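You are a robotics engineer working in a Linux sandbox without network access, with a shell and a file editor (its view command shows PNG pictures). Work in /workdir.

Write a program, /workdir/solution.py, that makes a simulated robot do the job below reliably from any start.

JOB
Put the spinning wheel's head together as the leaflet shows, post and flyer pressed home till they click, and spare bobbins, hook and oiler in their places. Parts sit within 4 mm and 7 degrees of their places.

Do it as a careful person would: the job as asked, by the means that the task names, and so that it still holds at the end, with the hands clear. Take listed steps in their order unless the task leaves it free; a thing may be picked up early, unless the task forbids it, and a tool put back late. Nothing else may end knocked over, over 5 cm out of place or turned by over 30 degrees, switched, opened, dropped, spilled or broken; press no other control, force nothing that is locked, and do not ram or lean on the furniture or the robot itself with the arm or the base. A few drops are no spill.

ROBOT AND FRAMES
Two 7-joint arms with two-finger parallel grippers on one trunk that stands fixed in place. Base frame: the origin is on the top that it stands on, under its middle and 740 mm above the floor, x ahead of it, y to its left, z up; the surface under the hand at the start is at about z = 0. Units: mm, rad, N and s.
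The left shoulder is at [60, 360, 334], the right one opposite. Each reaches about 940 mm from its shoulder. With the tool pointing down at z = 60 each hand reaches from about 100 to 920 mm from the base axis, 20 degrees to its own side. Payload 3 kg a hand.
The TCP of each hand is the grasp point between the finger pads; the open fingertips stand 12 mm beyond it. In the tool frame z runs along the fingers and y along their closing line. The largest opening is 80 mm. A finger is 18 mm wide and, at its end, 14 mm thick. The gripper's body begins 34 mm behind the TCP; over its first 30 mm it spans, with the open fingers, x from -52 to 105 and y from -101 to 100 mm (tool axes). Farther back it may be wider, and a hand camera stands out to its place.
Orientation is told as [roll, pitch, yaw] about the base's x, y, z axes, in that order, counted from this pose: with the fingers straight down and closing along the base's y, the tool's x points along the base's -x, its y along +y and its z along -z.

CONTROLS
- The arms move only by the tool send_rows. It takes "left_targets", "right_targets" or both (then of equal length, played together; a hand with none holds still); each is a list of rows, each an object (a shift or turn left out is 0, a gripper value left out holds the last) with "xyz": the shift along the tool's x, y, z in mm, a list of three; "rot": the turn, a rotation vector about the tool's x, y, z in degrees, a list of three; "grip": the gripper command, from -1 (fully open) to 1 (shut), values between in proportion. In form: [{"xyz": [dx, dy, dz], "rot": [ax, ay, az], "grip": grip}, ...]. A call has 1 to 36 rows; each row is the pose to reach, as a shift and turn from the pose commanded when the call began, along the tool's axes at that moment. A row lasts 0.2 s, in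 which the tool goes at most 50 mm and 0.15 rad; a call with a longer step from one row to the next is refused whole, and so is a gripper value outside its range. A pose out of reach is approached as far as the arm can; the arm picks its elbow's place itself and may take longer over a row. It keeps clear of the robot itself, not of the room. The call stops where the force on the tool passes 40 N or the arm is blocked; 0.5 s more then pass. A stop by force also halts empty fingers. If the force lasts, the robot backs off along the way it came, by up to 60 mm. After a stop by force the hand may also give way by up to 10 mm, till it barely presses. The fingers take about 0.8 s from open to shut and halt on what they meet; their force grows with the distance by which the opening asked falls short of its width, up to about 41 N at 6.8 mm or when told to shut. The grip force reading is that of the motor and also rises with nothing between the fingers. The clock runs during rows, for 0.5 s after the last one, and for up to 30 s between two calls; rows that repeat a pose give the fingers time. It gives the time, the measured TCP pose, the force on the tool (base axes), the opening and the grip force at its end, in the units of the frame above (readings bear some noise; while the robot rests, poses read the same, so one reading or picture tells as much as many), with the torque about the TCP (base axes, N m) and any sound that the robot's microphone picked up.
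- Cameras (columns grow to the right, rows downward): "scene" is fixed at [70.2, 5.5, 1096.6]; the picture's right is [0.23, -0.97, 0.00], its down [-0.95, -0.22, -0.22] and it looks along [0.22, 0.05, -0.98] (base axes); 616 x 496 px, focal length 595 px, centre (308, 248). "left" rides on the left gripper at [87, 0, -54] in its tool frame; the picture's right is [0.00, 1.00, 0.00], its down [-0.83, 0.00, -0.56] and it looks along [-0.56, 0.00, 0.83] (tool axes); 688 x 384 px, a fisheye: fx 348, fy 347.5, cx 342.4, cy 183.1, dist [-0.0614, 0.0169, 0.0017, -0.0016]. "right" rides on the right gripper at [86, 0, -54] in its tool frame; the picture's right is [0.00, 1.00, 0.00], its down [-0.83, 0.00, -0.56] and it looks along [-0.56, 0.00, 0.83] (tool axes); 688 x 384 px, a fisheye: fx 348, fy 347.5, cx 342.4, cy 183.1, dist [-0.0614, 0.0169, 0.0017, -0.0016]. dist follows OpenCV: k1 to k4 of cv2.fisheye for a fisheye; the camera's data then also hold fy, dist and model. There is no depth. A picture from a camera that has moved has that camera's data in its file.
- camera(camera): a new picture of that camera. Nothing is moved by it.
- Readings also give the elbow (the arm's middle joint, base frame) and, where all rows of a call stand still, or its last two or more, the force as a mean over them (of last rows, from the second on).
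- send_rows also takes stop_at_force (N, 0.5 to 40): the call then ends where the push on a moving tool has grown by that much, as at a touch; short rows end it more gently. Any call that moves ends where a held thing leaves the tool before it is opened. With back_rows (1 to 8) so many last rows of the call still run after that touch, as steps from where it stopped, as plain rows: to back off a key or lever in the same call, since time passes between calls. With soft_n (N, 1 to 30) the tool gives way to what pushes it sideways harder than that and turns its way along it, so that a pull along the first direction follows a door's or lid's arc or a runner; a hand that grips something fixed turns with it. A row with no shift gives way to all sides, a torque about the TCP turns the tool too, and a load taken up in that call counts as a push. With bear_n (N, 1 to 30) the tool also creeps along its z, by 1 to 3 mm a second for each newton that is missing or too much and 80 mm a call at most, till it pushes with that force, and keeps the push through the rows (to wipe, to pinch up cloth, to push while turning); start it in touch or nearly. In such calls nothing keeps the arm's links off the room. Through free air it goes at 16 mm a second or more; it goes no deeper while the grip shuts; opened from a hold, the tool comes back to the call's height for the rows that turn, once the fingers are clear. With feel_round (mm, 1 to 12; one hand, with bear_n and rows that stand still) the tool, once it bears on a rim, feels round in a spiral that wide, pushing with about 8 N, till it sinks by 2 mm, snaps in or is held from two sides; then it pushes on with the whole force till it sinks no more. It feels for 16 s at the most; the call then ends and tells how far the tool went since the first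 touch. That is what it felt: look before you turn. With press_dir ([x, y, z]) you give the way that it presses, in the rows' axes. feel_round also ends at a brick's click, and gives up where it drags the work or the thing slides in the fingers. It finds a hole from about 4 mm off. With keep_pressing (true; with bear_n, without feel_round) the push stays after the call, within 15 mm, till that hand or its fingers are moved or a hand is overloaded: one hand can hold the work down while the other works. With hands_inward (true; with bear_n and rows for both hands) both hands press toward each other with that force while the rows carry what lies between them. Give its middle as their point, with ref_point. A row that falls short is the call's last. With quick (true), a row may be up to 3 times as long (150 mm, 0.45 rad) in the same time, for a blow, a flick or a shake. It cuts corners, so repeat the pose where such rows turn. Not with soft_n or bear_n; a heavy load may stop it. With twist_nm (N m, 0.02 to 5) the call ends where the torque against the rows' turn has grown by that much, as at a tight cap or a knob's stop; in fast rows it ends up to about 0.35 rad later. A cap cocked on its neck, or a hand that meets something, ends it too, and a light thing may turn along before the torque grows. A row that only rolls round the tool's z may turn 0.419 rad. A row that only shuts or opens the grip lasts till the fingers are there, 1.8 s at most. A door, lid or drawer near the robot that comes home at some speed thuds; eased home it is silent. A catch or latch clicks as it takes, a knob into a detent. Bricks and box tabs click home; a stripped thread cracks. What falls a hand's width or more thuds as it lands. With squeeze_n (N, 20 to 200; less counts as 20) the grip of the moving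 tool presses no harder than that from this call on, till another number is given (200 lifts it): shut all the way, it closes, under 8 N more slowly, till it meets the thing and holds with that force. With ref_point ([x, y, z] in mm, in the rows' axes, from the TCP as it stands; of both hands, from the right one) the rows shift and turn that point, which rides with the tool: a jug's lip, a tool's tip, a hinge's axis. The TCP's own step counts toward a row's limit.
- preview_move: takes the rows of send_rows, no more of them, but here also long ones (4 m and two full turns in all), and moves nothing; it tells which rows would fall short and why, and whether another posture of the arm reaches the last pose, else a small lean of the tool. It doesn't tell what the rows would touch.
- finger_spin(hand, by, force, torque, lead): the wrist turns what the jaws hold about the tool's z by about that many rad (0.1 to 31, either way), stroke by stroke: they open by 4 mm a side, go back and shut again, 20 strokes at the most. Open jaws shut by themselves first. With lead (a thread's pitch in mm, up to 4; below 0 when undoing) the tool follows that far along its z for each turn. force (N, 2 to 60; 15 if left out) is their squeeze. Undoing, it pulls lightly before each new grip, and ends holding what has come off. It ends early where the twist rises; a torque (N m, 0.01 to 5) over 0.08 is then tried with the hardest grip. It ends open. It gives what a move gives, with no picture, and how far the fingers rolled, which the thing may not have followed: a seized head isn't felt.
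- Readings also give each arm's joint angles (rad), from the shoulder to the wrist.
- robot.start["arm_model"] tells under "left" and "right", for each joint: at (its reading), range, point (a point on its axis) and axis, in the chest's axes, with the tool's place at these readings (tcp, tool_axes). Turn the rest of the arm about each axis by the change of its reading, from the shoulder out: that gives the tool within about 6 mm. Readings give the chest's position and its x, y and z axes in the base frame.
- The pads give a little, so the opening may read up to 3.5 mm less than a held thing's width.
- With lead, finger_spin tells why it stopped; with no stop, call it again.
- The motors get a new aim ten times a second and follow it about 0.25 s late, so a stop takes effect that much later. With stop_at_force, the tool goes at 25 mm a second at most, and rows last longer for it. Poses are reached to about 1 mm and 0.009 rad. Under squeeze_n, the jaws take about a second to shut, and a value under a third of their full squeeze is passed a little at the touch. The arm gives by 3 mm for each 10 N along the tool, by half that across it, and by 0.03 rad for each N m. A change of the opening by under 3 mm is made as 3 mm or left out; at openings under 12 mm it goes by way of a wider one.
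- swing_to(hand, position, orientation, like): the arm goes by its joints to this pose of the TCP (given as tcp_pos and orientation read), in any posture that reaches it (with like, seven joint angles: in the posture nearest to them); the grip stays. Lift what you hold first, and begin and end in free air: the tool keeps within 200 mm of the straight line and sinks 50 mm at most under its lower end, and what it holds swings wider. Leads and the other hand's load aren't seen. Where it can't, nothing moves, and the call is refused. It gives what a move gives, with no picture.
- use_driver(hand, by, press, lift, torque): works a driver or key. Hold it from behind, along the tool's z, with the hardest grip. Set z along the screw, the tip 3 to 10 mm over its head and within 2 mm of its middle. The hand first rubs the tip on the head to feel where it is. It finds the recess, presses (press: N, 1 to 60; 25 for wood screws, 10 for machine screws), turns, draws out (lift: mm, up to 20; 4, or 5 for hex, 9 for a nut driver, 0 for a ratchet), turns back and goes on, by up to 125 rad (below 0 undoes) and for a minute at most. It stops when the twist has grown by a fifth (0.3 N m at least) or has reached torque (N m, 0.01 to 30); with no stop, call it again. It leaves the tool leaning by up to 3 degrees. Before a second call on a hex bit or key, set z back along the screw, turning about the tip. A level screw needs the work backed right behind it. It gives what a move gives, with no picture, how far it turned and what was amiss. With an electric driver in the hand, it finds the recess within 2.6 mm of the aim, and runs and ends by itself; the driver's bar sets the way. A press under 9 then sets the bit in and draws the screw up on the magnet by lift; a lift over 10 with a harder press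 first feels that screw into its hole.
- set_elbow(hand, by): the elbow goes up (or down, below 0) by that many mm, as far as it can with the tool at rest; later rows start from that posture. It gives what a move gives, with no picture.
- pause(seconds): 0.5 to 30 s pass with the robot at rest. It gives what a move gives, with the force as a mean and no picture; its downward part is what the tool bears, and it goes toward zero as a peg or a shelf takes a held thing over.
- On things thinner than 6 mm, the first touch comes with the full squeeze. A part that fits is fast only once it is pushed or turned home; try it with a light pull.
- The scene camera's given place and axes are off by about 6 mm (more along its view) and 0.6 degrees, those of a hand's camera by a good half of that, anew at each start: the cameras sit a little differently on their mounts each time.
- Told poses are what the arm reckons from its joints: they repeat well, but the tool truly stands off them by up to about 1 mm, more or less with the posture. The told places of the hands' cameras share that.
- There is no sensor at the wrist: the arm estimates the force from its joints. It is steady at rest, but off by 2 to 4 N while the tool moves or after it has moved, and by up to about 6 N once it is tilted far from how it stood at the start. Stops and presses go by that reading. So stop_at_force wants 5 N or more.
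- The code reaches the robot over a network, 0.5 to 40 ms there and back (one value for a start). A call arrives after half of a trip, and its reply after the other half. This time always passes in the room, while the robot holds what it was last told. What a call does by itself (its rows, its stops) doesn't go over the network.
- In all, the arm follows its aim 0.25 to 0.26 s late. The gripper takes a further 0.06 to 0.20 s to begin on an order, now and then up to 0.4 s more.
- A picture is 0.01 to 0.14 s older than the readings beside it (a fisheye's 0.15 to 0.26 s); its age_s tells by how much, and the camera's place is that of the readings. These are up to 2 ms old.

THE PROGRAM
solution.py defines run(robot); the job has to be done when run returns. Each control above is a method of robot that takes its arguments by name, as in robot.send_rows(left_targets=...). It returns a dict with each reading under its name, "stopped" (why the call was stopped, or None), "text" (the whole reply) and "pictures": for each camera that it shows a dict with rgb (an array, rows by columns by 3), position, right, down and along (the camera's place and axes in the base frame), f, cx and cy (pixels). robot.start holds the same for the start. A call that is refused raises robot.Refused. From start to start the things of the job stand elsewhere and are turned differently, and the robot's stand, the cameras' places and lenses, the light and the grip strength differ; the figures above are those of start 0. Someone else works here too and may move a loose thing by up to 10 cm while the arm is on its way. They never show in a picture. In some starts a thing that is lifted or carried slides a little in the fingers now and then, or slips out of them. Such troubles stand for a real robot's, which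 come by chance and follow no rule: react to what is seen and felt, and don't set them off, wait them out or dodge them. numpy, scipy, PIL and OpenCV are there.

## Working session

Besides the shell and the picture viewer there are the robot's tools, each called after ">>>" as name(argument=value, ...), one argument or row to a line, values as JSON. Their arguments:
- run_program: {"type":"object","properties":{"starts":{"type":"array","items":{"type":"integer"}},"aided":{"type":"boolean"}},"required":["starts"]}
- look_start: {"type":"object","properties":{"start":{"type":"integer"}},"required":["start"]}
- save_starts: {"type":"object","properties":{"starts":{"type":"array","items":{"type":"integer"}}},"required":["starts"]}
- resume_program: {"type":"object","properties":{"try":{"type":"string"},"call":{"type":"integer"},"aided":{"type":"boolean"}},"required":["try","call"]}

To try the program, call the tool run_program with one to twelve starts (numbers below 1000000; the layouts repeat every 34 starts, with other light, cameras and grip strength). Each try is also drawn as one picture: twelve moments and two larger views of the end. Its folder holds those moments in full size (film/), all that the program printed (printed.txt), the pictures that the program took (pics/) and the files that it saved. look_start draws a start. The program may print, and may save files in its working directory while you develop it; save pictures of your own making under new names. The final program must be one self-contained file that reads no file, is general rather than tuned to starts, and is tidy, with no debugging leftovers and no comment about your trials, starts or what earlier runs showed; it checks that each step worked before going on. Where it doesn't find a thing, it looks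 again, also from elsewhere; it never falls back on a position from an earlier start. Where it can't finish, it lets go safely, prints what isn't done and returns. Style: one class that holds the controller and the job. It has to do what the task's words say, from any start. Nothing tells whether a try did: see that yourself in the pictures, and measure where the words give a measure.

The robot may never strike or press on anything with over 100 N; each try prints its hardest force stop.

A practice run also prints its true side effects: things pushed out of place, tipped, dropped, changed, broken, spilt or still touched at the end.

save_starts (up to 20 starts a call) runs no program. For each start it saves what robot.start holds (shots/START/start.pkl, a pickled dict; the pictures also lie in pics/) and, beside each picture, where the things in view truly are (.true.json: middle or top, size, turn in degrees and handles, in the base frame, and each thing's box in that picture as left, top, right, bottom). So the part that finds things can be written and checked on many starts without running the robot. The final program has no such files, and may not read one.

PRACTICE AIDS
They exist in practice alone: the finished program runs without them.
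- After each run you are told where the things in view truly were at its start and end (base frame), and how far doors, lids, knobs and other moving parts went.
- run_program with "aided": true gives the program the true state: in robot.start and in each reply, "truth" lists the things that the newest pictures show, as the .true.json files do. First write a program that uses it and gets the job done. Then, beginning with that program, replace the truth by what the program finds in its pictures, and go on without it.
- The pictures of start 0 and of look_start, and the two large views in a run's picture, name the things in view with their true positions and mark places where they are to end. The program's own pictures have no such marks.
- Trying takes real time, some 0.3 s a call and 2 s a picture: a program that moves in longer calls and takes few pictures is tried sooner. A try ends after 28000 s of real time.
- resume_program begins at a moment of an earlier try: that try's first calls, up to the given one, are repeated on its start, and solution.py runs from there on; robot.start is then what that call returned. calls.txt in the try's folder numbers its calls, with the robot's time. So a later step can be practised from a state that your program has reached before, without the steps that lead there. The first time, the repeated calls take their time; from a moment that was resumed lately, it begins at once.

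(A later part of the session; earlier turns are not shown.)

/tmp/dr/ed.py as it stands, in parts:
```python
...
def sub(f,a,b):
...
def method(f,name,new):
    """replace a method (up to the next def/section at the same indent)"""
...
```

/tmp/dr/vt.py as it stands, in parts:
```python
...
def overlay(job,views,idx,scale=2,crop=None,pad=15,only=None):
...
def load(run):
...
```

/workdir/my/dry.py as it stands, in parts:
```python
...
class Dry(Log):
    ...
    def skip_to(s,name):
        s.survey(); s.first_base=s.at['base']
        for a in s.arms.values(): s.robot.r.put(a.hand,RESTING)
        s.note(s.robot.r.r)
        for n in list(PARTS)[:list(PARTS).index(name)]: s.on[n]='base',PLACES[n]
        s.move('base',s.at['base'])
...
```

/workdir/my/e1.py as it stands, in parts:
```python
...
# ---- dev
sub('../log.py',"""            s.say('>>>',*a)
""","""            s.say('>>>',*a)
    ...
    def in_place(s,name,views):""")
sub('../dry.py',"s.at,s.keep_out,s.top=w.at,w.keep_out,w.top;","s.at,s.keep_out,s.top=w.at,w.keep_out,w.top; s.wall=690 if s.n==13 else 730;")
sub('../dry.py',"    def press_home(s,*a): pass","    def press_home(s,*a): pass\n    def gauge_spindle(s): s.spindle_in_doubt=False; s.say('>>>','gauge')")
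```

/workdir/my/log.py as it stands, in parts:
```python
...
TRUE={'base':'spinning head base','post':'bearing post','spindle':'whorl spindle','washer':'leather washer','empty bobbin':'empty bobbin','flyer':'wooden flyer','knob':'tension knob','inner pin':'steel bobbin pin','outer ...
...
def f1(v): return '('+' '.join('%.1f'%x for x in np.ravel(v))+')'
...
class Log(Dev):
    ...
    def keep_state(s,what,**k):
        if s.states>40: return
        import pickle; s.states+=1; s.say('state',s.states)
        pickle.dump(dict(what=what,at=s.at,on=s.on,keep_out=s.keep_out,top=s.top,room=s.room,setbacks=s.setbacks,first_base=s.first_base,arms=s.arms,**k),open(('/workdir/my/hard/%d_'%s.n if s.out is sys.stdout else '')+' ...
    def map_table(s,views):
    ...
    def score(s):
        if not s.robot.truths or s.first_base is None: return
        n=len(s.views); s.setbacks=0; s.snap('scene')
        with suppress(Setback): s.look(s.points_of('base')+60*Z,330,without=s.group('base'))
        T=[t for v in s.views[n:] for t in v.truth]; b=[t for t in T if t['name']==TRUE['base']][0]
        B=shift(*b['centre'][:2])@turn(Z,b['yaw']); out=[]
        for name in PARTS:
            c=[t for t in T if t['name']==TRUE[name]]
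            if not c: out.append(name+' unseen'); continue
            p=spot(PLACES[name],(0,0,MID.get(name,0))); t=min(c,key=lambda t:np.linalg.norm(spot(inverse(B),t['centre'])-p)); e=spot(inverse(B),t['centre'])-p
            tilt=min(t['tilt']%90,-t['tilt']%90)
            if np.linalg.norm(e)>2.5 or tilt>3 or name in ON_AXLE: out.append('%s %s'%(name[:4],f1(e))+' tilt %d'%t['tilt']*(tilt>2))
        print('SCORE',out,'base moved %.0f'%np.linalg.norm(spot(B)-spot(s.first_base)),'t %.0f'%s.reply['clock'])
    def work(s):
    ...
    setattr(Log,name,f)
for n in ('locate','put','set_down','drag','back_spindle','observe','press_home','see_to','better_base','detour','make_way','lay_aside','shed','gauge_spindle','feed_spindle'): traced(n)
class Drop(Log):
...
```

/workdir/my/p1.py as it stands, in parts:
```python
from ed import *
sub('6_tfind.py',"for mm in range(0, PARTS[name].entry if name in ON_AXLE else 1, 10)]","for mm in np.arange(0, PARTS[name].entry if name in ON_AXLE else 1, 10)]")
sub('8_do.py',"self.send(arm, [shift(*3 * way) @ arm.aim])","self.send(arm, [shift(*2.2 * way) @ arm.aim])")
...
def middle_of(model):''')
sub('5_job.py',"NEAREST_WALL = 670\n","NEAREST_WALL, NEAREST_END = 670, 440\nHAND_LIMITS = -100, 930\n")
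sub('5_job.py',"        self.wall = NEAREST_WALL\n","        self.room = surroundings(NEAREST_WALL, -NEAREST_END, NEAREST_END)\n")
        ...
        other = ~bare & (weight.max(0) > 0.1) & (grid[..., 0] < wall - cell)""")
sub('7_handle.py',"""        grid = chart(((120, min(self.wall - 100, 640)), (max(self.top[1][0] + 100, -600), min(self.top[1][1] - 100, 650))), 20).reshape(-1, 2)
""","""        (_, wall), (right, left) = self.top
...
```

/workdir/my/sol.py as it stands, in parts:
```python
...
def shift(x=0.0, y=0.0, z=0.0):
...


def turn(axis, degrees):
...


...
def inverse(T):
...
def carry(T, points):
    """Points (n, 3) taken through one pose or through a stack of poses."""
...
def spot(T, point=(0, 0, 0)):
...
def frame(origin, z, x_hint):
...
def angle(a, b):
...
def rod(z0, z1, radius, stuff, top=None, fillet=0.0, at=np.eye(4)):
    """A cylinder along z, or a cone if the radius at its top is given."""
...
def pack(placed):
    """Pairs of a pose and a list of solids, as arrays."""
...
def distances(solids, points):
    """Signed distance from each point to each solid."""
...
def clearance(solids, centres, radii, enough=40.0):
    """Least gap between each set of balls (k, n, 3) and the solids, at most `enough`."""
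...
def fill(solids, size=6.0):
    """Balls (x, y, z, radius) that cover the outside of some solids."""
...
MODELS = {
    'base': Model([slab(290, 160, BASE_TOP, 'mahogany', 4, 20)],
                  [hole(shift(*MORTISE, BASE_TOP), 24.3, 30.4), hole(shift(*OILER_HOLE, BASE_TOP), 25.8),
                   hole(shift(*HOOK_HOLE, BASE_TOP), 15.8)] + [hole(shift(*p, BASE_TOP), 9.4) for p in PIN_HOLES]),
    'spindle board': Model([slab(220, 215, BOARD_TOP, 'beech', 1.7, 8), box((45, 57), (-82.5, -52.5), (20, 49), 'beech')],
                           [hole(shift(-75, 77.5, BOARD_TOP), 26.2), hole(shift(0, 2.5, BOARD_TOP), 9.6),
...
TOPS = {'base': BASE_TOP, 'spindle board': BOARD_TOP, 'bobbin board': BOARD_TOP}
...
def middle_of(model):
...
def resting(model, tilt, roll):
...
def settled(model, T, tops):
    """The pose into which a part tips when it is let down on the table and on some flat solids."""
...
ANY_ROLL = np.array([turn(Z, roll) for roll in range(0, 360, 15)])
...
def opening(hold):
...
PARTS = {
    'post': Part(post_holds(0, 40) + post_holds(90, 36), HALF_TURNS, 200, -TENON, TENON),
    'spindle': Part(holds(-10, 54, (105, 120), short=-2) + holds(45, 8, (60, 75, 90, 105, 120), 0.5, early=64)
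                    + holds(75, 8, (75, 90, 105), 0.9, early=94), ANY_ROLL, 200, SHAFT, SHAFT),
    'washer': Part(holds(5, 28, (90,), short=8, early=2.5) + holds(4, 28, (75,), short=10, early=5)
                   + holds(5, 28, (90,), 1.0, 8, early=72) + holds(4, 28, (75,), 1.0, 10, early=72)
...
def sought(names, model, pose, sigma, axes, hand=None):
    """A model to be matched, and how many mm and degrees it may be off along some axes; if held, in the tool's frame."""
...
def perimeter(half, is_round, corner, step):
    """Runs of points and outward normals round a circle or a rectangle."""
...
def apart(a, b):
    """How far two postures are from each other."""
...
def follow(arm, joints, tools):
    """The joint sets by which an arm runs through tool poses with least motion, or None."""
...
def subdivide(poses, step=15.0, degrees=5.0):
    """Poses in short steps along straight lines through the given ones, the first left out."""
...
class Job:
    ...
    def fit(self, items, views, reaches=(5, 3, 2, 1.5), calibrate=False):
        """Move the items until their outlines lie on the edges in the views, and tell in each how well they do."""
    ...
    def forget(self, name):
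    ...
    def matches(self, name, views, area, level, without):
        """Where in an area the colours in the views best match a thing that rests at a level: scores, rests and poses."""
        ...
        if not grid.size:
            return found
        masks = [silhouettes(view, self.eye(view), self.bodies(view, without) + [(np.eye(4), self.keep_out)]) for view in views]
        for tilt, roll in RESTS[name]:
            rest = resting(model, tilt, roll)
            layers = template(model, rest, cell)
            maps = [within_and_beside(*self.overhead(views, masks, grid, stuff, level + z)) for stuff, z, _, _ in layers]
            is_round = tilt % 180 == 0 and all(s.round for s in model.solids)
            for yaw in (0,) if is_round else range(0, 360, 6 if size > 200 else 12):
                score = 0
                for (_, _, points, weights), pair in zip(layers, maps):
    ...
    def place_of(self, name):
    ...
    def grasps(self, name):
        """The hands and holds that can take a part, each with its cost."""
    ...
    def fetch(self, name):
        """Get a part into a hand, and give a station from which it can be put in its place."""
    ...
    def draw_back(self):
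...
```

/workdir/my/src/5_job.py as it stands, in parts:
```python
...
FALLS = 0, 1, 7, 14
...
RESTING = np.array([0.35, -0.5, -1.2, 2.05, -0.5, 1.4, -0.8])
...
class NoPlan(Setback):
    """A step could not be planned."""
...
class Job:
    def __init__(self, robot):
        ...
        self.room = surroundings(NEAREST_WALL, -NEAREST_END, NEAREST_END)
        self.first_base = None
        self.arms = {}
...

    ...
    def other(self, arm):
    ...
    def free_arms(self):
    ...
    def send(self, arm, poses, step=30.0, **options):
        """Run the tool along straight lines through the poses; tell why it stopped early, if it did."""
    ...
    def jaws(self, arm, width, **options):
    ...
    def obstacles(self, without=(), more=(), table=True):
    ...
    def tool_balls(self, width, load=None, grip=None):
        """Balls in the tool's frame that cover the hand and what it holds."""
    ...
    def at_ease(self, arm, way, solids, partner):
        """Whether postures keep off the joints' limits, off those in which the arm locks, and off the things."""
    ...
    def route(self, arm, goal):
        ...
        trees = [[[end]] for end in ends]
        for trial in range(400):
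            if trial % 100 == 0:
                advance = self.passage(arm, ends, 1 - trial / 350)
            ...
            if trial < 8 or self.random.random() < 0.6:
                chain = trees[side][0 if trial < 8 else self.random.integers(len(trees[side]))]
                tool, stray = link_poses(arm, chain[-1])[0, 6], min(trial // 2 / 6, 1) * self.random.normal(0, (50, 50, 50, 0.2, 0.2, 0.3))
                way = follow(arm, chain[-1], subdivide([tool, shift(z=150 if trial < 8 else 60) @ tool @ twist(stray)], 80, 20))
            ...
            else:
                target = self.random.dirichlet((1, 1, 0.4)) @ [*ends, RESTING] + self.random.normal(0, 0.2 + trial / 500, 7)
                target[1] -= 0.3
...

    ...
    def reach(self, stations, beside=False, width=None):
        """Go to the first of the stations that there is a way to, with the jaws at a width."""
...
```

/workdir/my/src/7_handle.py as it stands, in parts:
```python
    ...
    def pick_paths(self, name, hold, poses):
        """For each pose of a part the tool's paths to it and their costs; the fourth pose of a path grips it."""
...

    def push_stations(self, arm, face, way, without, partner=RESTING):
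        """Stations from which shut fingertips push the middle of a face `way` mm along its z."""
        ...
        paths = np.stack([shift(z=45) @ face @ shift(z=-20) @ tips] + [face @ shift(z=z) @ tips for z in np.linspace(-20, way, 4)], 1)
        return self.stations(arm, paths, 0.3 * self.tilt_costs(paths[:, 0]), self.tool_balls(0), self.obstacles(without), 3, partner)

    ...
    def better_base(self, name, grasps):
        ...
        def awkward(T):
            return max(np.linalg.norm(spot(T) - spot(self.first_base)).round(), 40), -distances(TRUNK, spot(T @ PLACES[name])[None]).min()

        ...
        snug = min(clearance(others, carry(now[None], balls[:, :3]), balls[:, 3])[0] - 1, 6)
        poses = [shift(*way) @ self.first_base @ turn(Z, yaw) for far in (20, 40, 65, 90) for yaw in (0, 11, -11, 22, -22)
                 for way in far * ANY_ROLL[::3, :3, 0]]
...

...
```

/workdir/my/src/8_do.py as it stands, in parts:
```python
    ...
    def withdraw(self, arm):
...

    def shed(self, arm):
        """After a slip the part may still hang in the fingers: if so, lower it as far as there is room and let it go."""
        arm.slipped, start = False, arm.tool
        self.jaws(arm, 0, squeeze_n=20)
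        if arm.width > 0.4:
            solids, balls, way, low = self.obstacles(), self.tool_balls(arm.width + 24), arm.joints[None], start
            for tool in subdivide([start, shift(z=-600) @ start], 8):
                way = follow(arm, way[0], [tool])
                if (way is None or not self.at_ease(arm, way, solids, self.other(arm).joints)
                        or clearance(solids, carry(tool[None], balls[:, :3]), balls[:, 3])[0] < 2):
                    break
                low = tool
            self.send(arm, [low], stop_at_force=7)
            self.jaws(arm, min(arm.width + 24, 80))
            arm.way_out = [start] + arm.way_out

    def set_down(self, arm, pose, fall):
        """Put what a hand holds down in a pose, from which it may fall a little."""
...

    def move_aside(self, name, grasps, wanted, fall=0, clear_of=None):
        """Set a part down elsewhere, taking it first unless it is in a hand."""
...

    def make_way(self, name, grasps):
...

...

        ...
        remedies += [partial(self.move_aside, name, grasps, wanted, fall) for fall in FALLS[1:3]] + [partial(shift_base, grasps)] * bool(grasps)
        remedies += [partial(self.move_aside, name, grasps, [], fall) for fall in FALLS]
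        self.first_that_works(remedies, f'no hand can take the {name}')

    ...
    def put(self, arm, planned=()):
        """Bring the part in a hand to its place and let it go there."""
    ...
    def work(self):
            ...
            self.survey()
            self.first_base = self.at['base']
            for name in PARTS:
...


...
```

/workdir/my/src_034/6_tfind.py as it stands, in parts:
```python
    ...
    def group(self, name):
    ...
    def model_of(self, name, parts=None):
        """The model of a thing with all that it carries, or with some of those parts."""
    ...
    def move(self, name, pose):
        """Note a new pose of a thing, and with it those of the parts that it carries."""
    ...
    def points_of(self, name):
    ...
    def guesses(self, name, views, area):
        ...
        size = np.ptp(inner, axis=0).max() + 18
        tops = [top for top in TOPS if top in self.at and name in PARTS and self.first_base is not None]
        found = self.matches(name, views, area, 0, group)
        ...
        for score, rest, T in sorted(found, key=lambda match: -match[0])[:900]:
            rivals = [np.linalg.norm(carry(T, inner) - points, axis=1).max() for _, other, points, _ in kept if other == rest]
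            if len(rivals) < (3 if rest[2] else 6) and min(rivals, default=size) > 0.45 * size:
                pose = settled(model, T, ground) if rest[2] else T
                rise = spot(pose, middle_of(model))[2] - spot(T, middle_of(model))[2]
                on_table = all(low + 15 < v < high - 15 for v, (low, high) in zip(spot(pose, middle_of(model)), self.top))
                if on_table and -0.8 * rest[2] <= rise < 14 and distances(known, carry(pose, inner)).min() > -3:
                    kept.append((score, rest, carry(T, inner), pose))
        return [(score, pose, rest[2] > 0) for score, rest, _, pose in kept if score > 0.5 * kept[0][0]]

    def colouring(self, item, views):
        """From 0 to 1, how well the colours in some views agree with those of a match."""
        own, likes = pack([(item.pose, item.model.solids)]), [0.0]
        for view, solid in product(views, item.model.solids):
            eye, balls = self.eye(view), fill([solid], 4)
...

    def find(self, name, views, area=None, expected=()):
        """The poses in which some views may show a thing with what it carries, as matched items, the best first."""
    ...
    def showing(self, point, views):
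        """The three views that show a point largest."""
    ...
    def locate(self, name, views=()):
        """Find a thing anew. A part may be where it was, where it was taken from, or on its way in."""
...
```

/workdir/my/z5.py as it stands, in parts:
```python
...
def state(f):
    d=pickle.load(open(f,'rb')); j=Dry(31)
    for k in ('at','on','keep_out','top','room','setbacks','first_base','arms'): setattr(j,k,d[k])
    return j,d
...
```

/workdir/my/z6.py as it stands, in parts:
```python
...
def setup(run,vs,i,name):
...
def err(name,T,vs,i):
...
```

```bash
cd /workdir/my; export OMP_NUM_THREADS=1 OPENBLAS_NUM_THREADS=1; cp -r src src_035; python3 - <<'Q'
from ed import *
sub('5_job.py',"""        for trial in range(400):
            if trial % 100 == 0:""","""        for trial in range(400 * min(1 + self.setbacks, 4)):
            if trial in range(0, 400, 100):""")
sub('5_job.py',"""                chain = trees[side][0 if trial < 8 else self.random.integers(len(trees[side]))]
""","""                some = [trees[side][i] for i in self.random.integers(1 if trial < 8 else len(trees[side]), size=3)]
                chain = max(some, key=lambda chain: apart(chain[-1], chain[0]))
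""")
sub('5_job.py',"0.2 + trial / 500","0.2 + trial % 400 / 500")
method('8_do.py','shed','''
    def shed(self, arm):
        """After a slip the part may still hang in the fingers, even if they shut: lower the hand and open it wide."""
        arm.slipped, start = False, arm.tool
        self.jaws(arm, 0, squeeze_n=20)
        width, room = min(arm.width + 40, 80), 2 if arm.width > 0.4 else 60
        solids, balls, way, low = self.obstacles(), self.tool_balls(width), arm.joints[None], start
        for tool in subdivide([start, shift(z=-600) @ start], 8):
            way = follow(arm, way[0], [tool])
            if (way is None or not self.at_ease(arm, way, solids, self.other(arm).joints)
                    or clearance(solids, carry(tool[None], balls[:, :3]), balls[:, 3], 70)[0] < room):
                break
            low = tool
        self.send(arm, [low], stop_at_force=7)
        self.jaws(arm, width)
        arm.way_out = [start] + arm.way_out
''')
Q
./build.sh; cat vt.py | head -30; python3 z6.py 035_start239 spindle "58;58,59;74;74,75;77;78"
```

```text
"""offline vision test helpers"""
import sys; sys.path.insert(0,'/workdir/my')
from sol import *
import sol, pickle, time
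from lib import tile, rmat
np.set_printoptions(precision=3,suppress=True,linewidth=200)
def view_of(l):
    v=read_picture(l['pic']); v.camera=l['hand']; st=l['st']; v.tools={}
    for h in HANDS:
        T=shift(*st[h+'_tcp_pos']); T[:3,:3]=rmat(st[h+'_orientation']); v.tools[h]=T
    if v.camera in HANDS: v.tools[v.camera]=v.told@inverse(CAMERA_MOUNT)
    v.widths={h:st[h+'_gripper_width'] for h in HANDS}; v.rgb=l['pic']['rgb']
    return v
def item(name,T,sigma=(5,5,0,0,0,.05),hand=None,only=None,model=None,axes=None):
    return SimpleNamespace(name=name,model=model or MODELS[name],pose=T,hand=hand,only=only,sigma=np.array(sigma,float),axes=shift(*T[:3,3]) if axes is None else axes)
def overlay(job,views,idx,scale=2,crop=None,pad=15,only=None):
    ims=[]
    for v in idx:
        im=cv2.resize(np.clip(views[v].rgb*1.25,0,255).astype(np.uint8),None,fx=scale,fy=scale,interpolation=cv2.INTER_CUBIC); allp=[]
        for vv,i,line,miss,clear,slope in job.dbg:
            if vv!=v or (only is not None and i not in only): continue
            allp.append(line.pixels)
            for p,m,c in list(zip(line.pixels,miss,clear))[::2]:
                q=((p+.5)*scale).astype(int)
                im[q[1]-(scale>2):q[1]+1,q[0]-(scale>2):q[0]+1]=(0,255,0) if abs(m)<1 and c>.3 else (0,200,255)
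        if crop and allp:
            p=np.vstack(allp); a=np.maximum(p.min(0)-pad,0)*scale; b=(p.max(0)+pad)*scale
            im=im[int(a[1]):int(b[1]),int(a[0]):int(b[0])]
        ims.append(im[::-1,::-1] if views[v].lens is not None else im)
    return ims
58 ['0.18 s0.39 e22', '0.16 s0.38 e140', '0.19R s0.33 e76', '0.14 s0.32 e80', '0.13 s0.35 e138'] 7s
58,59 ['0.19 s0.43 e21', '0.17 s0.40 e140', '0.18 s0.41 e141', '0.14R s0.23 e87', '0.13R s0.35 e47'] 11s
74 ['0.13 s0.36 e22'] 8s
74,75 ['0.13 s0.32 e137'] 10s
77 ['0.12R s0.20 e66'] 8s
78 ['0.13 s0.24 e24', '0.14R s0.23 e105', '0.14R s0.23 e105', '0.14R s0.31 e97', '0.14R s0.30 e97'] 8s
```

```bash
cd /workdir/my; export OMP_NUM_THREADS=1 OPENBLAS_NUM_THREADS=1; cat > z7.py <<'Q'
from z6 import *
from vt import overlay,tile
run,name='035_start239','spindle'; vs=load(run)
for i in (58,74,77): print([t for t in vs[i].truth if t['name']==TRUE[name]])
j=setup(run,vs,59,name)
print(j.at['bobbin board'])
model=MODELS[name]
for idx in ([58],[74],[77]):
    V=[vs[i] for i in idx]
    f=j.matches(name,V,j.top,0,[name]); f.sort(key=lambda m:-m[0])
    print(idx)
    for sc,rest,T in f[:400]:
        e=err(name,T,vs,idx[-1])
        if e<35: print('  %.2f'%sc,rest,f1(spot(T)),f1(T[:3,2]),'e%.0f'%e,distances(j.obstacles([name]),carry(T,fill(model.solids,9)[:,:3])).min().round(1))
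Q
python3 z7.py
```

```text
[{'name': 'whorl spindle', 'centre': [292.0, -276.0, 26.0], 'size': [54.0, 54.0, 170.0], 'yaw': -25.0, 'tilt': 91, 'foot_top_z': [-6.0, 57.0]}]
[{'name': 'whorl spindle', 'centre': [292.0, -276.0, 26.0], 'size': [54.0, 54.0, 170.0], 'yaw': -25.0, 'tilt': 91, 'foot_top_z': [-6.0, 57.0]}]
[{'name': 'whorl spindle', 'centre': [292.0, -276.0, 26.0], 'size': [54.0, 54.0, 170.0], 'yaw': -25.0, 'tilt': 91, 'foot_top_z': [-6.0, 57.0]}]
[[  -0.207    0.978    0.     335.786]
 [  -0.978   -0.207    0.    -419.449]
 [   0.      -0.       1.      -0.   ]
 [   0.       0.       0.       1.   ]]
[58]
  0.45 (99, 0, 0) (332.0 -229.8 26.8) (-0.7 -0.7 -0.2) e9 -9.7
  0.39 (99, 0, 0) (326.7 -224.6 26.8) (-0.8 -0.6 -0.2) e23 4.6
  0.39 (99, 0, 0) (325.0 -223.1 26.8) (-0.5 -0.9 -0.2) e9 -9.7
  0.36 (99, 0, 0) (327.3 -225.6 26.8) (-0.9 -0.4 -0.2) e34 4.6
  0.31 (99, 0, 0) (330.0 -228.7 26.8) (-0.3 -0.9 -0.2) e24 -9.7
  0.27 (99, 0, 0) (328.9 -228.5 26.8) (-0.1 -1.0 -0.2) e34 -9.7
[74]
  0.39 (99, 0, 0) (331.1 -223.1 26.8) (-0.5 -0.9 -0.2) e13 -9.7
  0.36 (99, 0, 0) (332.0 -229.8 26.8) (-0.7 -0.7 -0.2) e9 -9.7
  0.36 (99, 0, 0) (326.7 -224.6 26.8) (-0.8 -0.6 -0.2) e23 4.6
  0.35 (99, 0, 0) (327.3 -225.6 26.8) (-0.9 -0.4 -0.2) e34 4.6
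  0.30 (99, 0, 0) (330.0 -228.7 26.8) (-0.3 -0.9 -0.2) e24 -9.7
  0.28 (99, 0, 0) (328.9 -228.5 26.8) (-0.1 -1.0 -0.2) e34 -9.7
[77]
  0.33 (99, 0, 0) (325.9 -223.8 26.8) (-0.7 -0.7 -0.2) e13 -6.6
  0.30 (99, 0, 0) (318.9 -223.1 26.8) (-0.5 -0.9 -0.2) e9 -9.7
  0.28 (99, 0, 0) (320.6 -224.6 26.8) (-0.8 -0.6 -0.2) e27 4.6
  0.27 (99, 0, 0) (323.9 -222.6 26.8) (-0.3 -0.9 -0.2) e16 -9.7
  0.27 (99, 0, 0) (322.8 -222.4 26.8) (-0.1 -1.0 -0.2) e27 -9.7
```

```bash
cd /workdir/my; export OMP_NUM_THREADS=1 OPENBLAS_NUM_THREADS=1; python3 - <<'Q'
from ed import *
sub('6_tfind.py',"""            rivals = [np.linalg.norm(carry(T, inner) - points, axis=1).max() for _, other, points, _ in kept if other == rest]
            if len(rivals) < (3 if rest[2] else 6) and min(rivals, default=size) > 0.45 * size:
                pose = settled(model, T, ground) if rest[2] else T
                rise = spot(pose, middle_of(model))[2] - spot(T, middle_of(model))[2]
                on_table = all(low + 15 < v < high - 15 for v, (low, high) in zip(spot(pose, middle_of(model)), self.top))
                if on_table and -0.8 * rest[2] <= rise < 14 and distances(known, carry(pose, inner)).min() > -3:
                    kept.append((score, rest, carry(T, inner), pose))
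        return [(score, pose, rest[2] > 0) for score, rest, _, pose in kept if score > 0.5 * kept[0][0]]
""","""            raised = rest[2] > 0 or distances(ground, carry(T, inner)).min(initial=0) < 0
            rivals = [np.linalg.norm(carry(T, inner) - points, axis=1).max() for _, kind, points, _ in kept if kind == (rest, raised)]
            if len(rivals) < (3 if raised else 6) and min(rivals, default=size) > 0.45 * size:
                pose = settled(model, T, ground) if raised else T
                rise = spot(pose, middle_of(model))[2] - spot(T, middle_of(model))[2]
                on_table = all(low + 15 < v < high - 15 for v, (low, high) in zip(spot(pose, middle_of(model)), self.top))
                if on_table and -0.8 * rest[2] <= rise < 14 and distances(known, carry(pose, inner)).min() > -3:
                    kept.append((score, (rest, raised), carry(T, inner), pose))
        return [(score, pose, raised) for score, (_, raised), _, pose in kept if score > 0.5 * kept[0][0]]
""")
Q
./build.sh;  python3 z6.py 035_start239 spindle "58;58,59;74;74,75;77;78"
```

```text
58 ['0.29R s0.45 e3', '0.19R s0.33 e76', '0.18 s0.39 e22', '0.16 s0.38 e140', '0.14 s0.32 e80'] 8s
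58,59 ['0.32R s0.49 e2', '0.19 s0.43 e21', '0.18 s0.41 e141', '0.17 s0.40 e140', '0.13R s0.35 e49'] 11s
74 ['0.19R s0.39 e9', '0.13 s0.36 e22'] 9s
74,75 ['0.23R s0.33 e6', '0.13 s0.32 e137'] 12s
77 ['0.24R s0.33 e7', '0.12R s0.20 e66'] 8s
78 ['0.16R s0.26 e10', '0.14R s0.23 e105', '0.14R s0.23 e105', '0.14R s0.31 e97', '0.14R s0.30 e97'] 8s
```

```bash
cd /workdir/my; export OMP_NUM_THREADS=1 OPENBLAS_NUM_THREADS=1; python3 - <<'Q'
from ed import *
sub('6_tfind.py',"range(0, 360, 6 if size > 200 else 12)","range(0, 360, 6 if size > 100 else 12)")
Q
./build.sh;  python3 z6.py 035_start239 spindle "58;58,59;74;74,75;77;78"; python3 -c "
from sol import *
for n,m in MODELS.items(): print(n,np.ptp(fill(m.solids, 9)[:, :3], axis=0).max() + 18)"
```

```text
58 ['0.29R s0.45 e3', '0.19R s0.33 e76', '0.18 s0.39 e22', '0.16 s0.38 e139', '0.15 s0.36 e139'] 15s
58,59 ['0.32R s0.49 e2', '0.19 s0.43 e21', '0.19 s0.41 e139', '0.16 s0.41 e139', '0.13R s0.35 e49'] 17s
74 ['0.19R s0.39 e9', '0.14 s0.36 e27', '0.13 s0.28 e139'] 15s
74,75 ['0.23R s0.33 e6', '0.13 s0.33 e138'] 15s
77 ['0.30R s0.34 e6', '0.12 s0.33 e145', '0.12R s0.20 e68'] 14s
78 ['0.20R s0.27 e8', '0.14R s0.23 e8', '0.14R s0.23 e105', '0.14R s0.31 e97', '0.14R s0.23 e105'] 14s
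base 290.0
spindle board 220.0
bobbin board 220.0
post 151.0
spindle 182.4
washer 28.0
empty bobbin 95.8
red bobbin 95.8
green bobbin 95.8
flyer 125.0
knob 51.5
inner pin 127.5
outer pin 127.5
hook 118.2
oiler 83.0
```

```bash
cd /workdir/my; export OMP_NUM_THREADS=1 OPENBLAS_NUM_THREADS=1; python3 - <<'Q'
from ed import *
sub('6_tfind.py',"range(0, 360, 6 if size > 100 else 12)","range(0, 360, 6 if size > 200 else 12)")
Q
./build.sh; cat > z7.py <<'Q'
from z6 import *
from vt import overlay,tile
run,name='035_start239','spindle'; vs=load(run); ims=[]
for i in (58,74,77,78):
    j=setup(run,vs,i,name); r=j.find(name,[vs[i]])[0]
    print(f1(spot(r.pose)),f1(100*r.pose[:3,2]),r.support,r.count)
    j.fit([r],[vs[i]],(1.5,)); ims+=overlay(j,[vs[i]],[0],3,True)
H=max(i.shape[0] for i in ims); cv2.imwrite('v.png',np.hstack([np.pad(i,((0,H-i.shape[0]),(0,4),(0,0))) for i in ims])[...,::-1])
Q
python3 z7.py
```

```text
(332.4 -230.0 26.7) (-65.1 -75.7 -6.6) 0.49324270830465805 645.3999999999992
(332.1 -225.5 27.4) (-59.0 -80.1 9.8) 0.34697500809599685 792.9999999999989
(324.0 -224.7 27.3) (-62.4 -78.1 -1.6) 0.4859203256756154 730.5999999999991
(323.1 -235.0 27.0) (-64.7 -76.3 -0.9) 0.37358897859153034 312.2000000000004
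```

View /workdir/my/v.png

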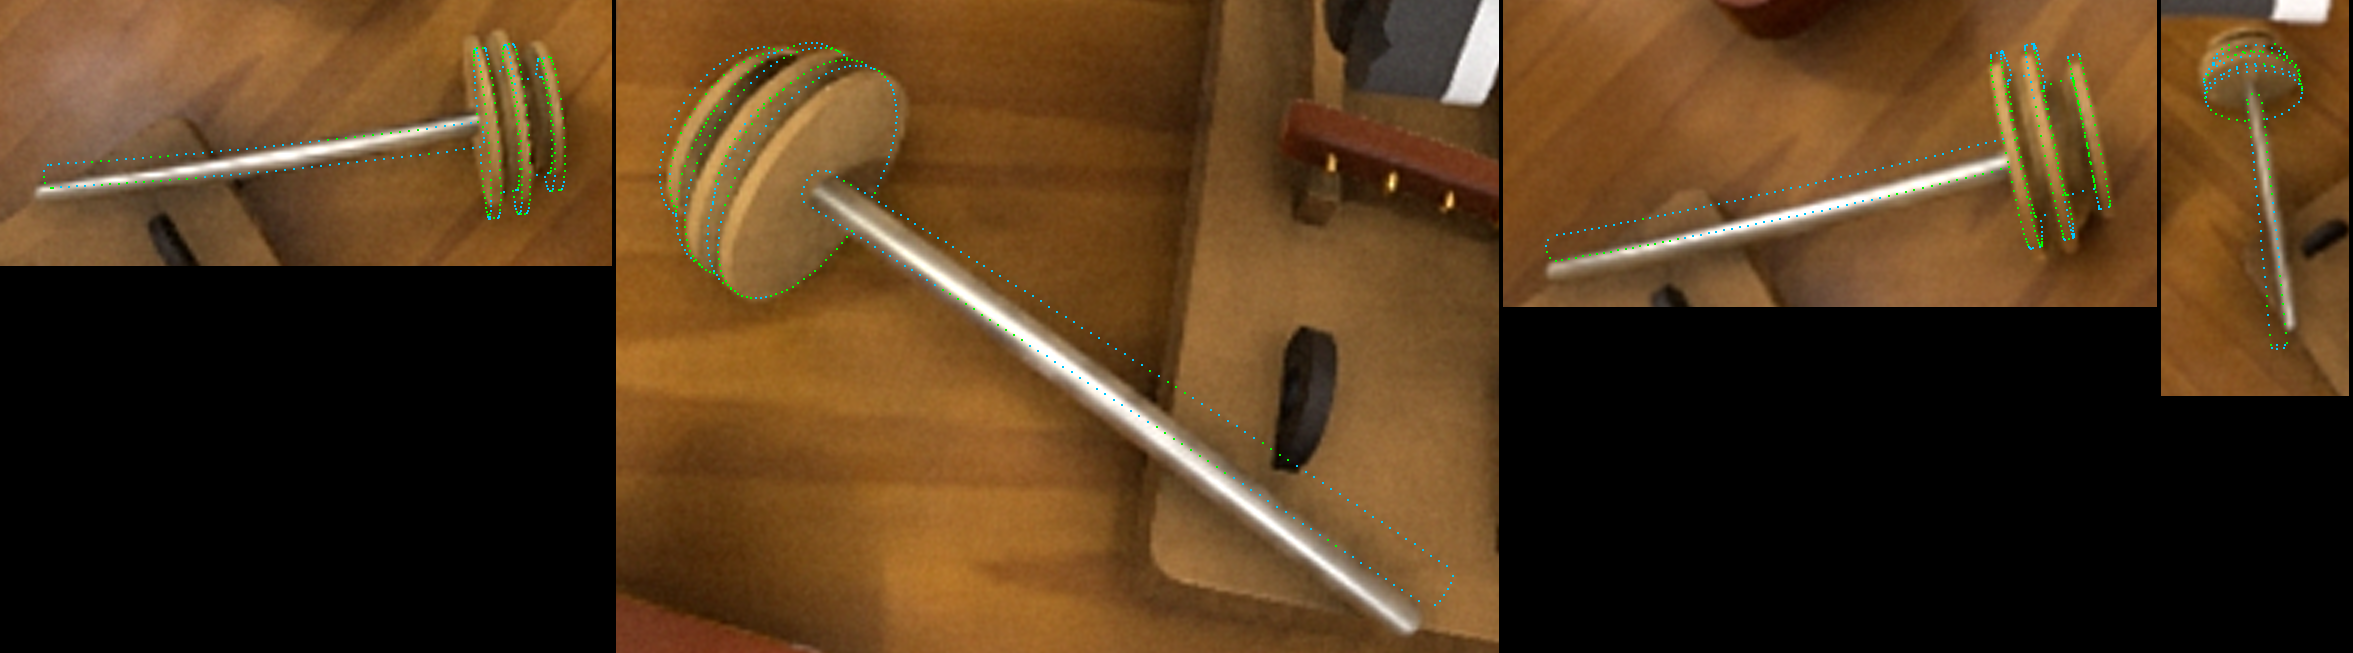

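```bash
cd /workdir/my; export OMP_NUM_THREADS=1 OPENBLAS_NUM_THREADS=1; python3 - <<'Q'
from ed import *
method('6_tfind.py','find','''
    def rated(self, name, views, score, pose, raised):
        """A guess, moved onto the edges in some views and rated by how well it lies on them."""
        model = self.model_of(name)
        middle = spot(pose, middle_of(model))
        item = sought(self.group(name), model, pose, (8, 8, 2 * raised, 3 * raised, 3 * raised, 8), shift(*middle))
        item.guess, item.score, item.raised, item.views = pose, score, raised, self.showing(middle, views)
        blur = 6 * item.views[-1].focal[0] / np.linalg.norm(spot(item.views[-1].told) - middle) * (1 if name in PARTS else 2)
        self.fit([item], item.views, np.geomspace(max(blur, 3), 1.8, 5))
        item.rating = np.sqrt(score) * item.support * item.count / (item.count + 25) * (1 - 0.1 * raised)
        return item

    def polished(self, name, item):
        """The best match from a few more guesses about one; an outline easily sticks to the wrong side of a thin rod."""
        for _ in range(12):
            if item.support < 0.7:
                jolt = item.axes @ shift(*self.random.normal(0, 4, 2)) @ turn(Z, self.random.normal(0, 4)) @ inverse(item.axes)
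                item = max(item, self.rated(name, item.views, item.score, jolt @ item.guess, item.raised), key=lambda item: item.rating)
        return item

    def find(self, name, views, area=None, expected=()):
        """The poses in which some views may show a thing with what it carries, as matched items, the best first."""
        guesses = self.guesses(name, views, area or self.top)
        guesses += [(score, T @ roll, raised) for score, T, raised in guesses[:3] for roll in ANY_ROLL[2:12:2] if name == 'post' and abs(T[2, 2]) > 0.9]
        guesses += [(max(guesses[0][0] if guesses else 0, 0.35), pose, raised) for pose, raised in expected]
        items = sorted((self.rated(name, views, *guess) for guess in guesses), key=lambda item: -item.rating)
        if name in PARTS and items and items[0].support < 0.7:
            items[:3] = [self.polished(name, item) for item in items[:3]]
        fair = sorted((item for item in items if item.rating > 0.12), key=lambda item: -item.rating)
        ties = sum(item.rating > 0.82 * fair[0].rating for item in fair)
        return sorted(fair[:ties], key=lambda item: -item.rating * (self.colouring(item) + 0.1)) + fair[ties:]
''')
sub('6_tfind.py','''    def colouring(self, item, views):
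        """From 0 to 1, how well the colours in some views agree with those of a match."""''','''    def colouring(self, item):
        """From 0 to 1, how well the colours in its views agree with those of a match."""''')
sub('6_tfind.py',"for view, solid in product(views, item.model.solids):","for view, solid in product(item.views, item.model.solids):")
Q
./build.sh;  python3 z6.py 035_start239 spindle "58;58,59;74;74,75;77;78"; grep -n "colour" *.py | grep -v "^sol\|^final" | head
```

```text
58 ['0.35R s0.45 e2', '0.33 s0.39 e11', '0.21R s0.33 e74', '0.16 s0.38 e140', '0.14 s0.32 e80'] 11s
58,59 ['0.40R s0.49 e2', '0.35 s0.43 e9', '0.20 s0.41 e139', '0.17 s0.40 e140', '0.13R s0.35 e49'] 14s
74 ['0.30R s0.39 e4', '0.26 s0.36 e11', '0.16 s0.28 e136'] 11s
74,75 ['0.30R s0.33 e3', '0.22 s0.32 e10', '0.15 s0.32 e136'] 18s
77 ['0.33R s0.33 e1', '0.13 s0.32 e143', '0.13R s0.20 e66'] 12s
78 ['0.20R s0.26 e15', '0.17R s0.31 e97', '0.16R s0.23 e104', '0.14R s0.23 e105', '0.14R s0.30 e97'] 10s
e2.py:2:sub('6_tfind.py',"""    def find(self, name, views, area=None, expected=()):""",'''    def colouring(self, item, views):
e2.py:3:        """From 0 to 1, how well the colours in some views agree with those of a match."""
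e2.py:17:            item.score, item.colour = score, self.colouring(item, shown)  #DBG
e3.py:5:        """Where in an area the colours in the views best match a thing that rests at a level: scores, rests and poses."""
e3.py:44:            item.score, item.colour = score, self.colouring(item, shown)  #DBG
e3.py:45:""","""            item.raised, item.colour = raised, self.colouring(item, shown)
e3.py:51:        return sorted(fair[:ties], key=lambda item: -item.rating * (item.colour + 0.1)) + fair[ties:]
x1.py:32:            out.append('%s%s r%.2f sc%.2f su%.2f c%.2f'%('T' if e<4 else 'n' if e<30 else 'F','^'*int(i.raised),i.rating,i.score,i.support,i.colour))
x4.py:13:    for i in its[:6]: print('  r%.2f sc%.2f su%.2f c%.2f'%(i.rating,i.score,i.support,i.colour),'^'*int(i.raised),(spot(i.pose,(0,0,MID.get(name,0)))-c[0]['centre']).round(1) if c else '',i.pose[:3,2].round(1))
```

```bash
cd /workdir/my; export OMP_NUM_THREADS=1 OPENBLAS_NUM_THREADS=1; python3 - <<'Q'
from ed import *
s=open('src/7_handle.py').read()
s=s.rstrip('\n')+'''

    def finger_room(self, name):
        """A measure of how much room there is to grip a part."""
        solids, room = self.obstacles(), 1e-9
        for hold in PARTS[name].holds:
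            (paths, costs), balls = self.pick_paths(name, hold, self.at[name][None]), self.tool_balls(opening(hold))[::2]
            room += np.exp(clearance(solids, carry(paths[np.isfinite(costs), 3], balls[:, :3]), balls[:, 3], 4) / 2).sum()
        return np.log(room)

    def pushes(self, thing, name):
        """Pushes on a thing that make room about a part: for each its gain, the thing, the face pushed, how far, and the pose after it."""
        now, before, balls = self.at[thing], self.finger_room(name), fill(MODELS[thing].solids)
        own, others = pack([(now, MODELS[thing].solids)]), self.obstacles(self.group(thing), table=False)
        points, middle, found = carry(now, balls[:, :3]), spot(now, middle_of(MODELS[thing])), []
        snug = min(clearance(others, points[None], balls[:, 3])[0], 0) - 1
        for _ in range(150 if thing == name else 50):
            way, far = turn(Z, self.random.uniform(0, 360))[:3, 0], self.random.uniform(20, 60 if thing == name else 40)
            line = self.random.choice(points) - np.arange(330)[:, None] * way
            touch = line[distances(own, line).min(1) < 1][-1]
            lever = (touch - middle) * (1, 1, 0)
            spin = np.degrees(far * np.cross(lever, way)[2] / (points[:, :2].var(0).sum() + lever @ lever))
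            slide = np.array([shift(*touch + share * far * way) @ turn(Z, share * spin) @ shift(*-touch) @ now for share in (0.3, 0.65, 1)])
            if clearance(others, carry(slide, balls[:, :3]), balls[:, 3]).min() > snug:
                self.move(thing, slide[-1])
                astray = np.linalg.norm(spot(slide[-1]) - spot(self.first_at[thing])) if thing in TOPS else 0
                gain = self.finger_room(name) - before - max(astray - 40, 0) / 5
                self.move(thing, now)
                found.append((gain, thing, frame(touch, way, Z) @ shift(1, self.random.uniform(-8, 8)), far, slide[-1]))
        return [push for push in found if push[0] > 0]
'''
open('src/7_handle.py','w').write(s)
sub('7_handle.py',"def push_stations(self, arm, face, way, without, partner=RESTING):","def push_stations(self, arm, face, way, without, partner=RESTING, margin=3):")
sub('7_handle.py',"self.obstacles(without), 3, partner)","self.obstacles(without), margin, partner)")
sub('7_handle.py',"spot(self.first_base))","spot(self.first_at['base']))")
sub('7_handle.py',"@ self.first_base @","@ self.first_at['base'] @")
sub('5_job.py',"self.first_base = None","self.first_at = {}")
sub('6_tfind.py',"tops = [top for top in TOPS if top in self.at and name in PARTS and self.first_base is not None]","tops = [top for top in TOPS if top in self.first_at and name in PARTS]")
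sub('8_do.py',"self.first_base = self.at['base']","self.first_at = dict(self.at)")
sub('8_do.py','''    def move_aside(self,''','''    def shove(self, name):
        """Make room about a part by pushing it, or the base or a board that it lies beside, with shut fingertips."""
        points, balls = self.points_of(name), self.tool_balls(0)
        near = [top for top in TOPS if distances(pack([(self.at[top], MODELS[top].solids)]), points).min() < 60 and points[:, 2].min() < TOPS[top]]
        for _, thing, face, far, pose in sorted((push for thing in [name] + near for push in self.pushes(thing, name)), key=lambda push: -push[0]):
            stations = merge(*(self.push_stations(arm, face, far, [thing], margin=1.5) for arm in self.free_arms()), key=lambda station: station.cost)
            with suppress(NoPlan):
                station = self.reach((station for station in stations if clearance(
                    self.obstacles(), carry(station.path[:2], balls[:, :3]), balls[:, 3]).min() > 1), width=0)
                break
        else:
            raise NoPlan(f'there is no way to make room about the {name}')
        arm, station.arm.way_out = station.arm, [station.path[0]]
        if not self.send(arm, [station.path[1]], stop_at_force=10):
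            if not self.send(arm, [station.path[-1]], stop_at_force=14):
                self.move(thing, pose)
            back = shift(*-8 * face[:3, 2]) @ arm.tool
            arm.way_out = [back, shift(z=45) @ back]
        self.withdraw(arm)
        for each in dict.fromkeys((thing, name)):
            self.locate(each)

    def move_aside(self,''')
sub('8_do.py',"""        remedies += [partial(self.move_aside, name, grasps, [], fall) for fall in FALLS]
""","""        remedies += [partial(self.move_aside, name, grasps, [], fall) for fall in FALLS] + [partial(self.shove, name)]
""")
sub('../log.py',"s.first_base is None: return","not s.first_at: return")
sub('../log.py',"spot(s.first_base))","spot(s.first_at['base']))")
sub('../log.py',"first_base=s.first_base","first_at=s.first_at")
sub('../log.py',"'feed_spindle')","'feed_spindle','shove')")
sub('../dry.py',"s.first_base=s.at['base']","s.first_at=dict(s.at)")
sub('../z5.py',"""    for k in ('at','on','keep_out','top','room','setbacks','first_base','arms'): setattr(j,k,d[k])""","""    for k in ('at','on','keep_out','top','room','setbacks','arms'): setattr(j,k,d[k])
    j.first_at=d.get('first_at') or dict(j.at)
    for h,a in j.arms.items(): j.robot.r.put(h,a.joints)""")
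Q
./build.sh; ls ../runs/035_start249; grep -v -E "refit|  fit |in_place|SEE_TO| PUT|took|let go" ../runs/035_start249/log.txt | cut -c1-200 | tail -40 | head -24; cat fake.py | head -60
```

```text
calls.txt
film
film.png
log.txt
pics
printed.txt
solution.py
state1.pkl
state2.pkl
views.pkl
  608 #305 v63    DETOUR inner pin
  608 #305 v63    DETOUR inner pin
  608 #305 v63    DETOUR inner pin
  608 #305 v63    DETOUR inner pin
  608 #305 v63    DETOUR inner pin
  608 #305 v63    DETOUR inner pin
  608 #305 v63   >>> Setback with the inner pin: no hand can take the inner pin.
  608 #305 v63   MAKE_WAY inner pin
  608 #305 v63    DETOUR inner pin
  608 #305 v63    DETOUR inner pin
  608 #305 v63    DETOUR inner pin
  608 #305 v63    DETOUR inner pin
  608 #305 v63    DETOUR inner pin
  608 #305 v63    DETOUR inner pin
  608 #305 v63    DETOUR inner pin
  608 #305 v63   >>> Setback with the inner pin: no hand can take the inner pin.
  608 #305 v63   LAY_ASIDE left
  608 #305 v63   LAY_ASIDE right
  608 #305 v63   MAKE_WAY inner pin
  608 #305 v63    DETOUR inner pin
  608 #305 v63    DETOUR inner pin
  608 #305 v63    DETOUR inner pin
  608 #305 v63    DETOUR inner pin
  608 #305 v63    DETOUR inner pin
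"""kinematic fake robot for offline planning tests"""
from devjob import *
import pickle
class Fake:
    class Refused(Exception): pass
    def __init__(s,n):
        s.start=pickle.load(open(f'/workdir/shots/{n}/start.pkl','rb')); s.r=dict(s.start); s.job=None; s.log=[]
    def put(s,hand,q):
        arm=s.job.arms[hand]; T=link_poses(arm,q)[0,6]
        s.r=dict(s.r); s.r[hand+'_tcp_pos']=spot(T); s.r[hand+'_orientation']=Rotation.from_matrix(T[:3,:3]@POINTING_DOWN).as_euler('xyz'); s.r[hand+'_joint angles']=np.array(q); s.r['stopped']=None
    def swing_to(s,hand,position,orientation,like):
        s.put(hand,like); s.log.append(('swing',hand)); return s.r
    def send_rows(s,**k):
        s.log.append(('rows',))
        for hand in HANDS:
            rows=k.get(hand+'_targets')
            if rows:
                arm=s.job.arms[hand]; T0=link_poses(arm,arm.joints)[0,6]
                way=follow(arm,arm.joints,[T0@twist(np.r_[r.get('xyz',[0,0,0]),np.radians(r.get('rot',[0,0,0]))]) for r in rows])
                s.put(hand,way[-1])
                if 'grip' in rows[-1]: s.r[hand+'_gripper_width']=40*(1-rows[-1]['grip'])
        return s.r
```

```bash
cd /workdir/my; export OMP_NUM_THREADS=1 OPENBLAS_NUM_THREADS=1; cat > z8.py <<'Q'
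"""random falls, dry: z8.py seed0 seed1"""
from dry import *
import dry; dry.V=len(sys.argv)>3
class T(Dry):
    def ground(s): return pack([(s.at[t],MODELS[t].solids) for t in TOPS])
    def locate(s,name,views=()):
        if name in PARTS: s.at[name]=settled(MODELS[name],s.at[name],s.ground())
    def say(s,*a):
        super().say(*a) if dry.V else None
        if a[0] in('SHOVE','DRAG','SET_DOWN','TAKE'): s.ev.append(a[0][:2].lower()+(':'+a[1] if a[0]=='TAKE' and a[1]!=s.name else ''))
    def keep_state(s,*a,**k): pass
def case(seed):
    rng=np.random.default_rng(seed); n=int(rng.integers(34)); name=list(PARTS)[seed%12]
    j=T(n); j.ev=[]; j.name=name; j.skip_to(name); src=spot(j.at[name]); j.on.pop(name,None); j.forget(name); m=MODELS[name]; b=fill(m.solids,4)
    while True:
        u=rng.random(); p=src+(u>.5)*rng.random()*(spot(j.place_of(name))-src)+rng.normal(0,45,3)
        tilt,roll=RESTS[name][rng.integers(len(RESTS[name]))] if rng.random()<.3 else RESTS[name][-1]
        P=settled(m,shift(*p[:2])@turn(Z,rng.uniform(0,360))@resting(m,tilt,roll),j.ground())
        if clearance(j.obstacles(),carry(P[None],b[:,:3]),b[:,3])[0]>-1 and 20<p[0]: break
    j.at[name]=P; return j,n,name
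if __name__=='__main__':
  for seed in range(int(sys.argv[1]),int(sys.argv[2])):
    j,n,name=case(seed); P=j.at[name]; t=time.process_time(); r='FAIL'
    for j.setbacks in range(4):
        try: j.fetch(name); r='ok'; break
        except Setback as e: j.ev.append('!'+str(e)[:18]); j.draw_back()
    if r!='ok' or len(j.ev)>1: print(seed,n,name,f1(spot(P)),'tilt %d'%angle(P[:3,2],Z),r,*j.ev,'%.0fs'%(time.process_time()-t),flush=True)
Q
(timeout 540 python3 z8.py 0 200 > o1.txt 2>&1 &  timeout 540 python3 z8.py 1200 1400 > o2.txt 2>&1; wait); cat o1.txt o2.txt
```

```text
1 16 spindle (258.6 320.1 45.4) tilt 106 ok ta:hook se ta 45s
2 28 washer (142.4 89.0 4.0) tilt 0 ok dr ta 36s
3 27 empty bobbin (292.6 -359.5 45.7) tilt 89 ok ta se ta 89s
4 24 flyer (227.6 -78.4 38.4) tilt 88 ok ta se ta 21s
10 26 oiler (455.1 512.2 12.0) tilt 89 ok sh ta se ta 56s
12 20 post (422.5 399.1 20.0) tilt 89 ok ta se ta 18s
13 30 spindle (226.4 -98.7 54.9) tilt 110 ok dr ta 7s
14 5 washer (140.7 -409.6 14.0) tilt 89 FAIL sh !no hand can take t sh !no hand can take t sh !no hand can take t sh !no hand can take t 77s
17 25 knob (167.1 355.6 11.0) tilt 89 FAIL sh !no hand can take t sh !no hand can take t sh !no hand can take t sh !no hand can take t 30s
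23 1 hook (198.1 209.4 7.0) tilt 89 ok sh sh ta se ta se !there is no way to ta se ta se ta 81s
1200 24 post (182.7 151.4 20.0) tilt 89 ok ta se ta 35s
1201 30 spindle (263.0 255.8 45.6) tilt 105 ok dr ta 9s
1202 23 washer (404.6 -82.9 34.0) tilt 0 FAIL sh !no hand can take t sh !no hand can take t sh !no hand can take t sh !no hand can take t 107s
1211 29 hook (339.0 308.8 27.0) tilt 89 ok ta se ta 16s
1212 2 post (220.2 -5.4 20.0) tilt 89 ok ta se ta 31s
1217 15 knob (346.1 250.2 11.0) tilt 89 ok ta se ta 33s
1222 10 oiler (440.3 340.6 32.0) tilt 89 ok ta:hook se ta 39s
1223 1 hook (225.8 52.9 6.1) tilt 78 ok sh ta se ta 16s
1224 9 post (266.6 -204.6 158.0) tilt 180 ok ta se ta 29s
1225 15 spindle (282.8 260.0 26.4) tilt 0 ok dr ta 7s
1227 32 empty bobbin (211.6 65.2 55.7) tilt 89 ok dr ta 14s
1228 29 flyer (304.4 -344.9 39.2) tilt 85 ok ta se ta 126s
```

```bash
cd /workdir/my; export OMP_NUM_THREADS=1 OPENBLAS_NUM_THREADS=1; cat > z9.py <<'Q'
from z8 import *
def plot(j,name,R=170,k=1.6):
    c=spot(j.at[name]); S=int(2*R*k); im=np.full((S,S,3),230,np.uint8)
    L=[(np.eye(4),s,'x') for s in STAND+j.keep_out]+[(T,s,n) for n,T in j.at.items() for s in MODELS[n].solids]
    for T,s,n in sorted(L,key=lambda l:spot(l[0]@l[1].pose)[2]):
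        ring=np.vstack([p for p,_ in perimeter(s.half,s.round,0,s.half[:2].max()/4)]); P=carry(T@s.pose,np.vstack([ring+z*s.half[2]*Z for z in(-1,1)]))
        h=cv2.convexHull((np.c_[c[1]-P[:,1],c[0]-P[:,0]]*k+S/2).astype(np.int32)); g=int(min(P[:,2].max(),200))
        cv2.fillConvexPoly(im,h,(0,0,255) if n==name else (200-g,200-g//2,200-g)); cv2.polylines(im,[h],True,(0,0,0))
    return im
if __name__=='__main__':
    ims=[]
    for seed in map(int,sys.argv[1].split(',')):
        j,n,name=case(seed); ims.append(plot(j,name))
        for i in range(int(sys.argv[2])):
            print(seed,'room %.1f'%j.finger_room(name),len(j.grasps(name)),f1(spot(j.at[name])))
            try: j.shove(name)
            except Setback as e: print(e)
        ims.append(plot(j,name))
    cv2.imwrite('v.png',np.vstack([np.hstack(ims[0::2]),np.hstack(ims[1::2])]))
Q
time python3 z9.py 14,17,1202 3
```

```text
14 room 0.8 0 (140.7 -409.6 14.0)
there is no way to make room about the washer
14 room 0.8 0 (140.7 -409.6 14.0)
there is no way to make room about the washer
14 room 0.8 0 (140.7 -409.6 14.0)
there is no way to make room about the washer
17 room -2.7 0 (167.1 355.6 11.0)
there is no way to make room about the knob
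17 room -2.7 0 (167.1 355.6 11.0)
there is no way to make room about the knob
17 room -2.7 0 (167.1 355.6 11.0)
there is no way to make room about the knob
1202 room 1.8 0 (404.6 -82.9 34.0)
there is no way to make room about the washer
1202 room 1.8 0 (404.6 -82.9 34.0)
there is no way to make room about the washer
1202 room 1.8 0 (404.6 -82.9 34.0)
there is no way to make room about the washer
real	0m34.676s
user	0m33.767s
sys	0m0.860s
```

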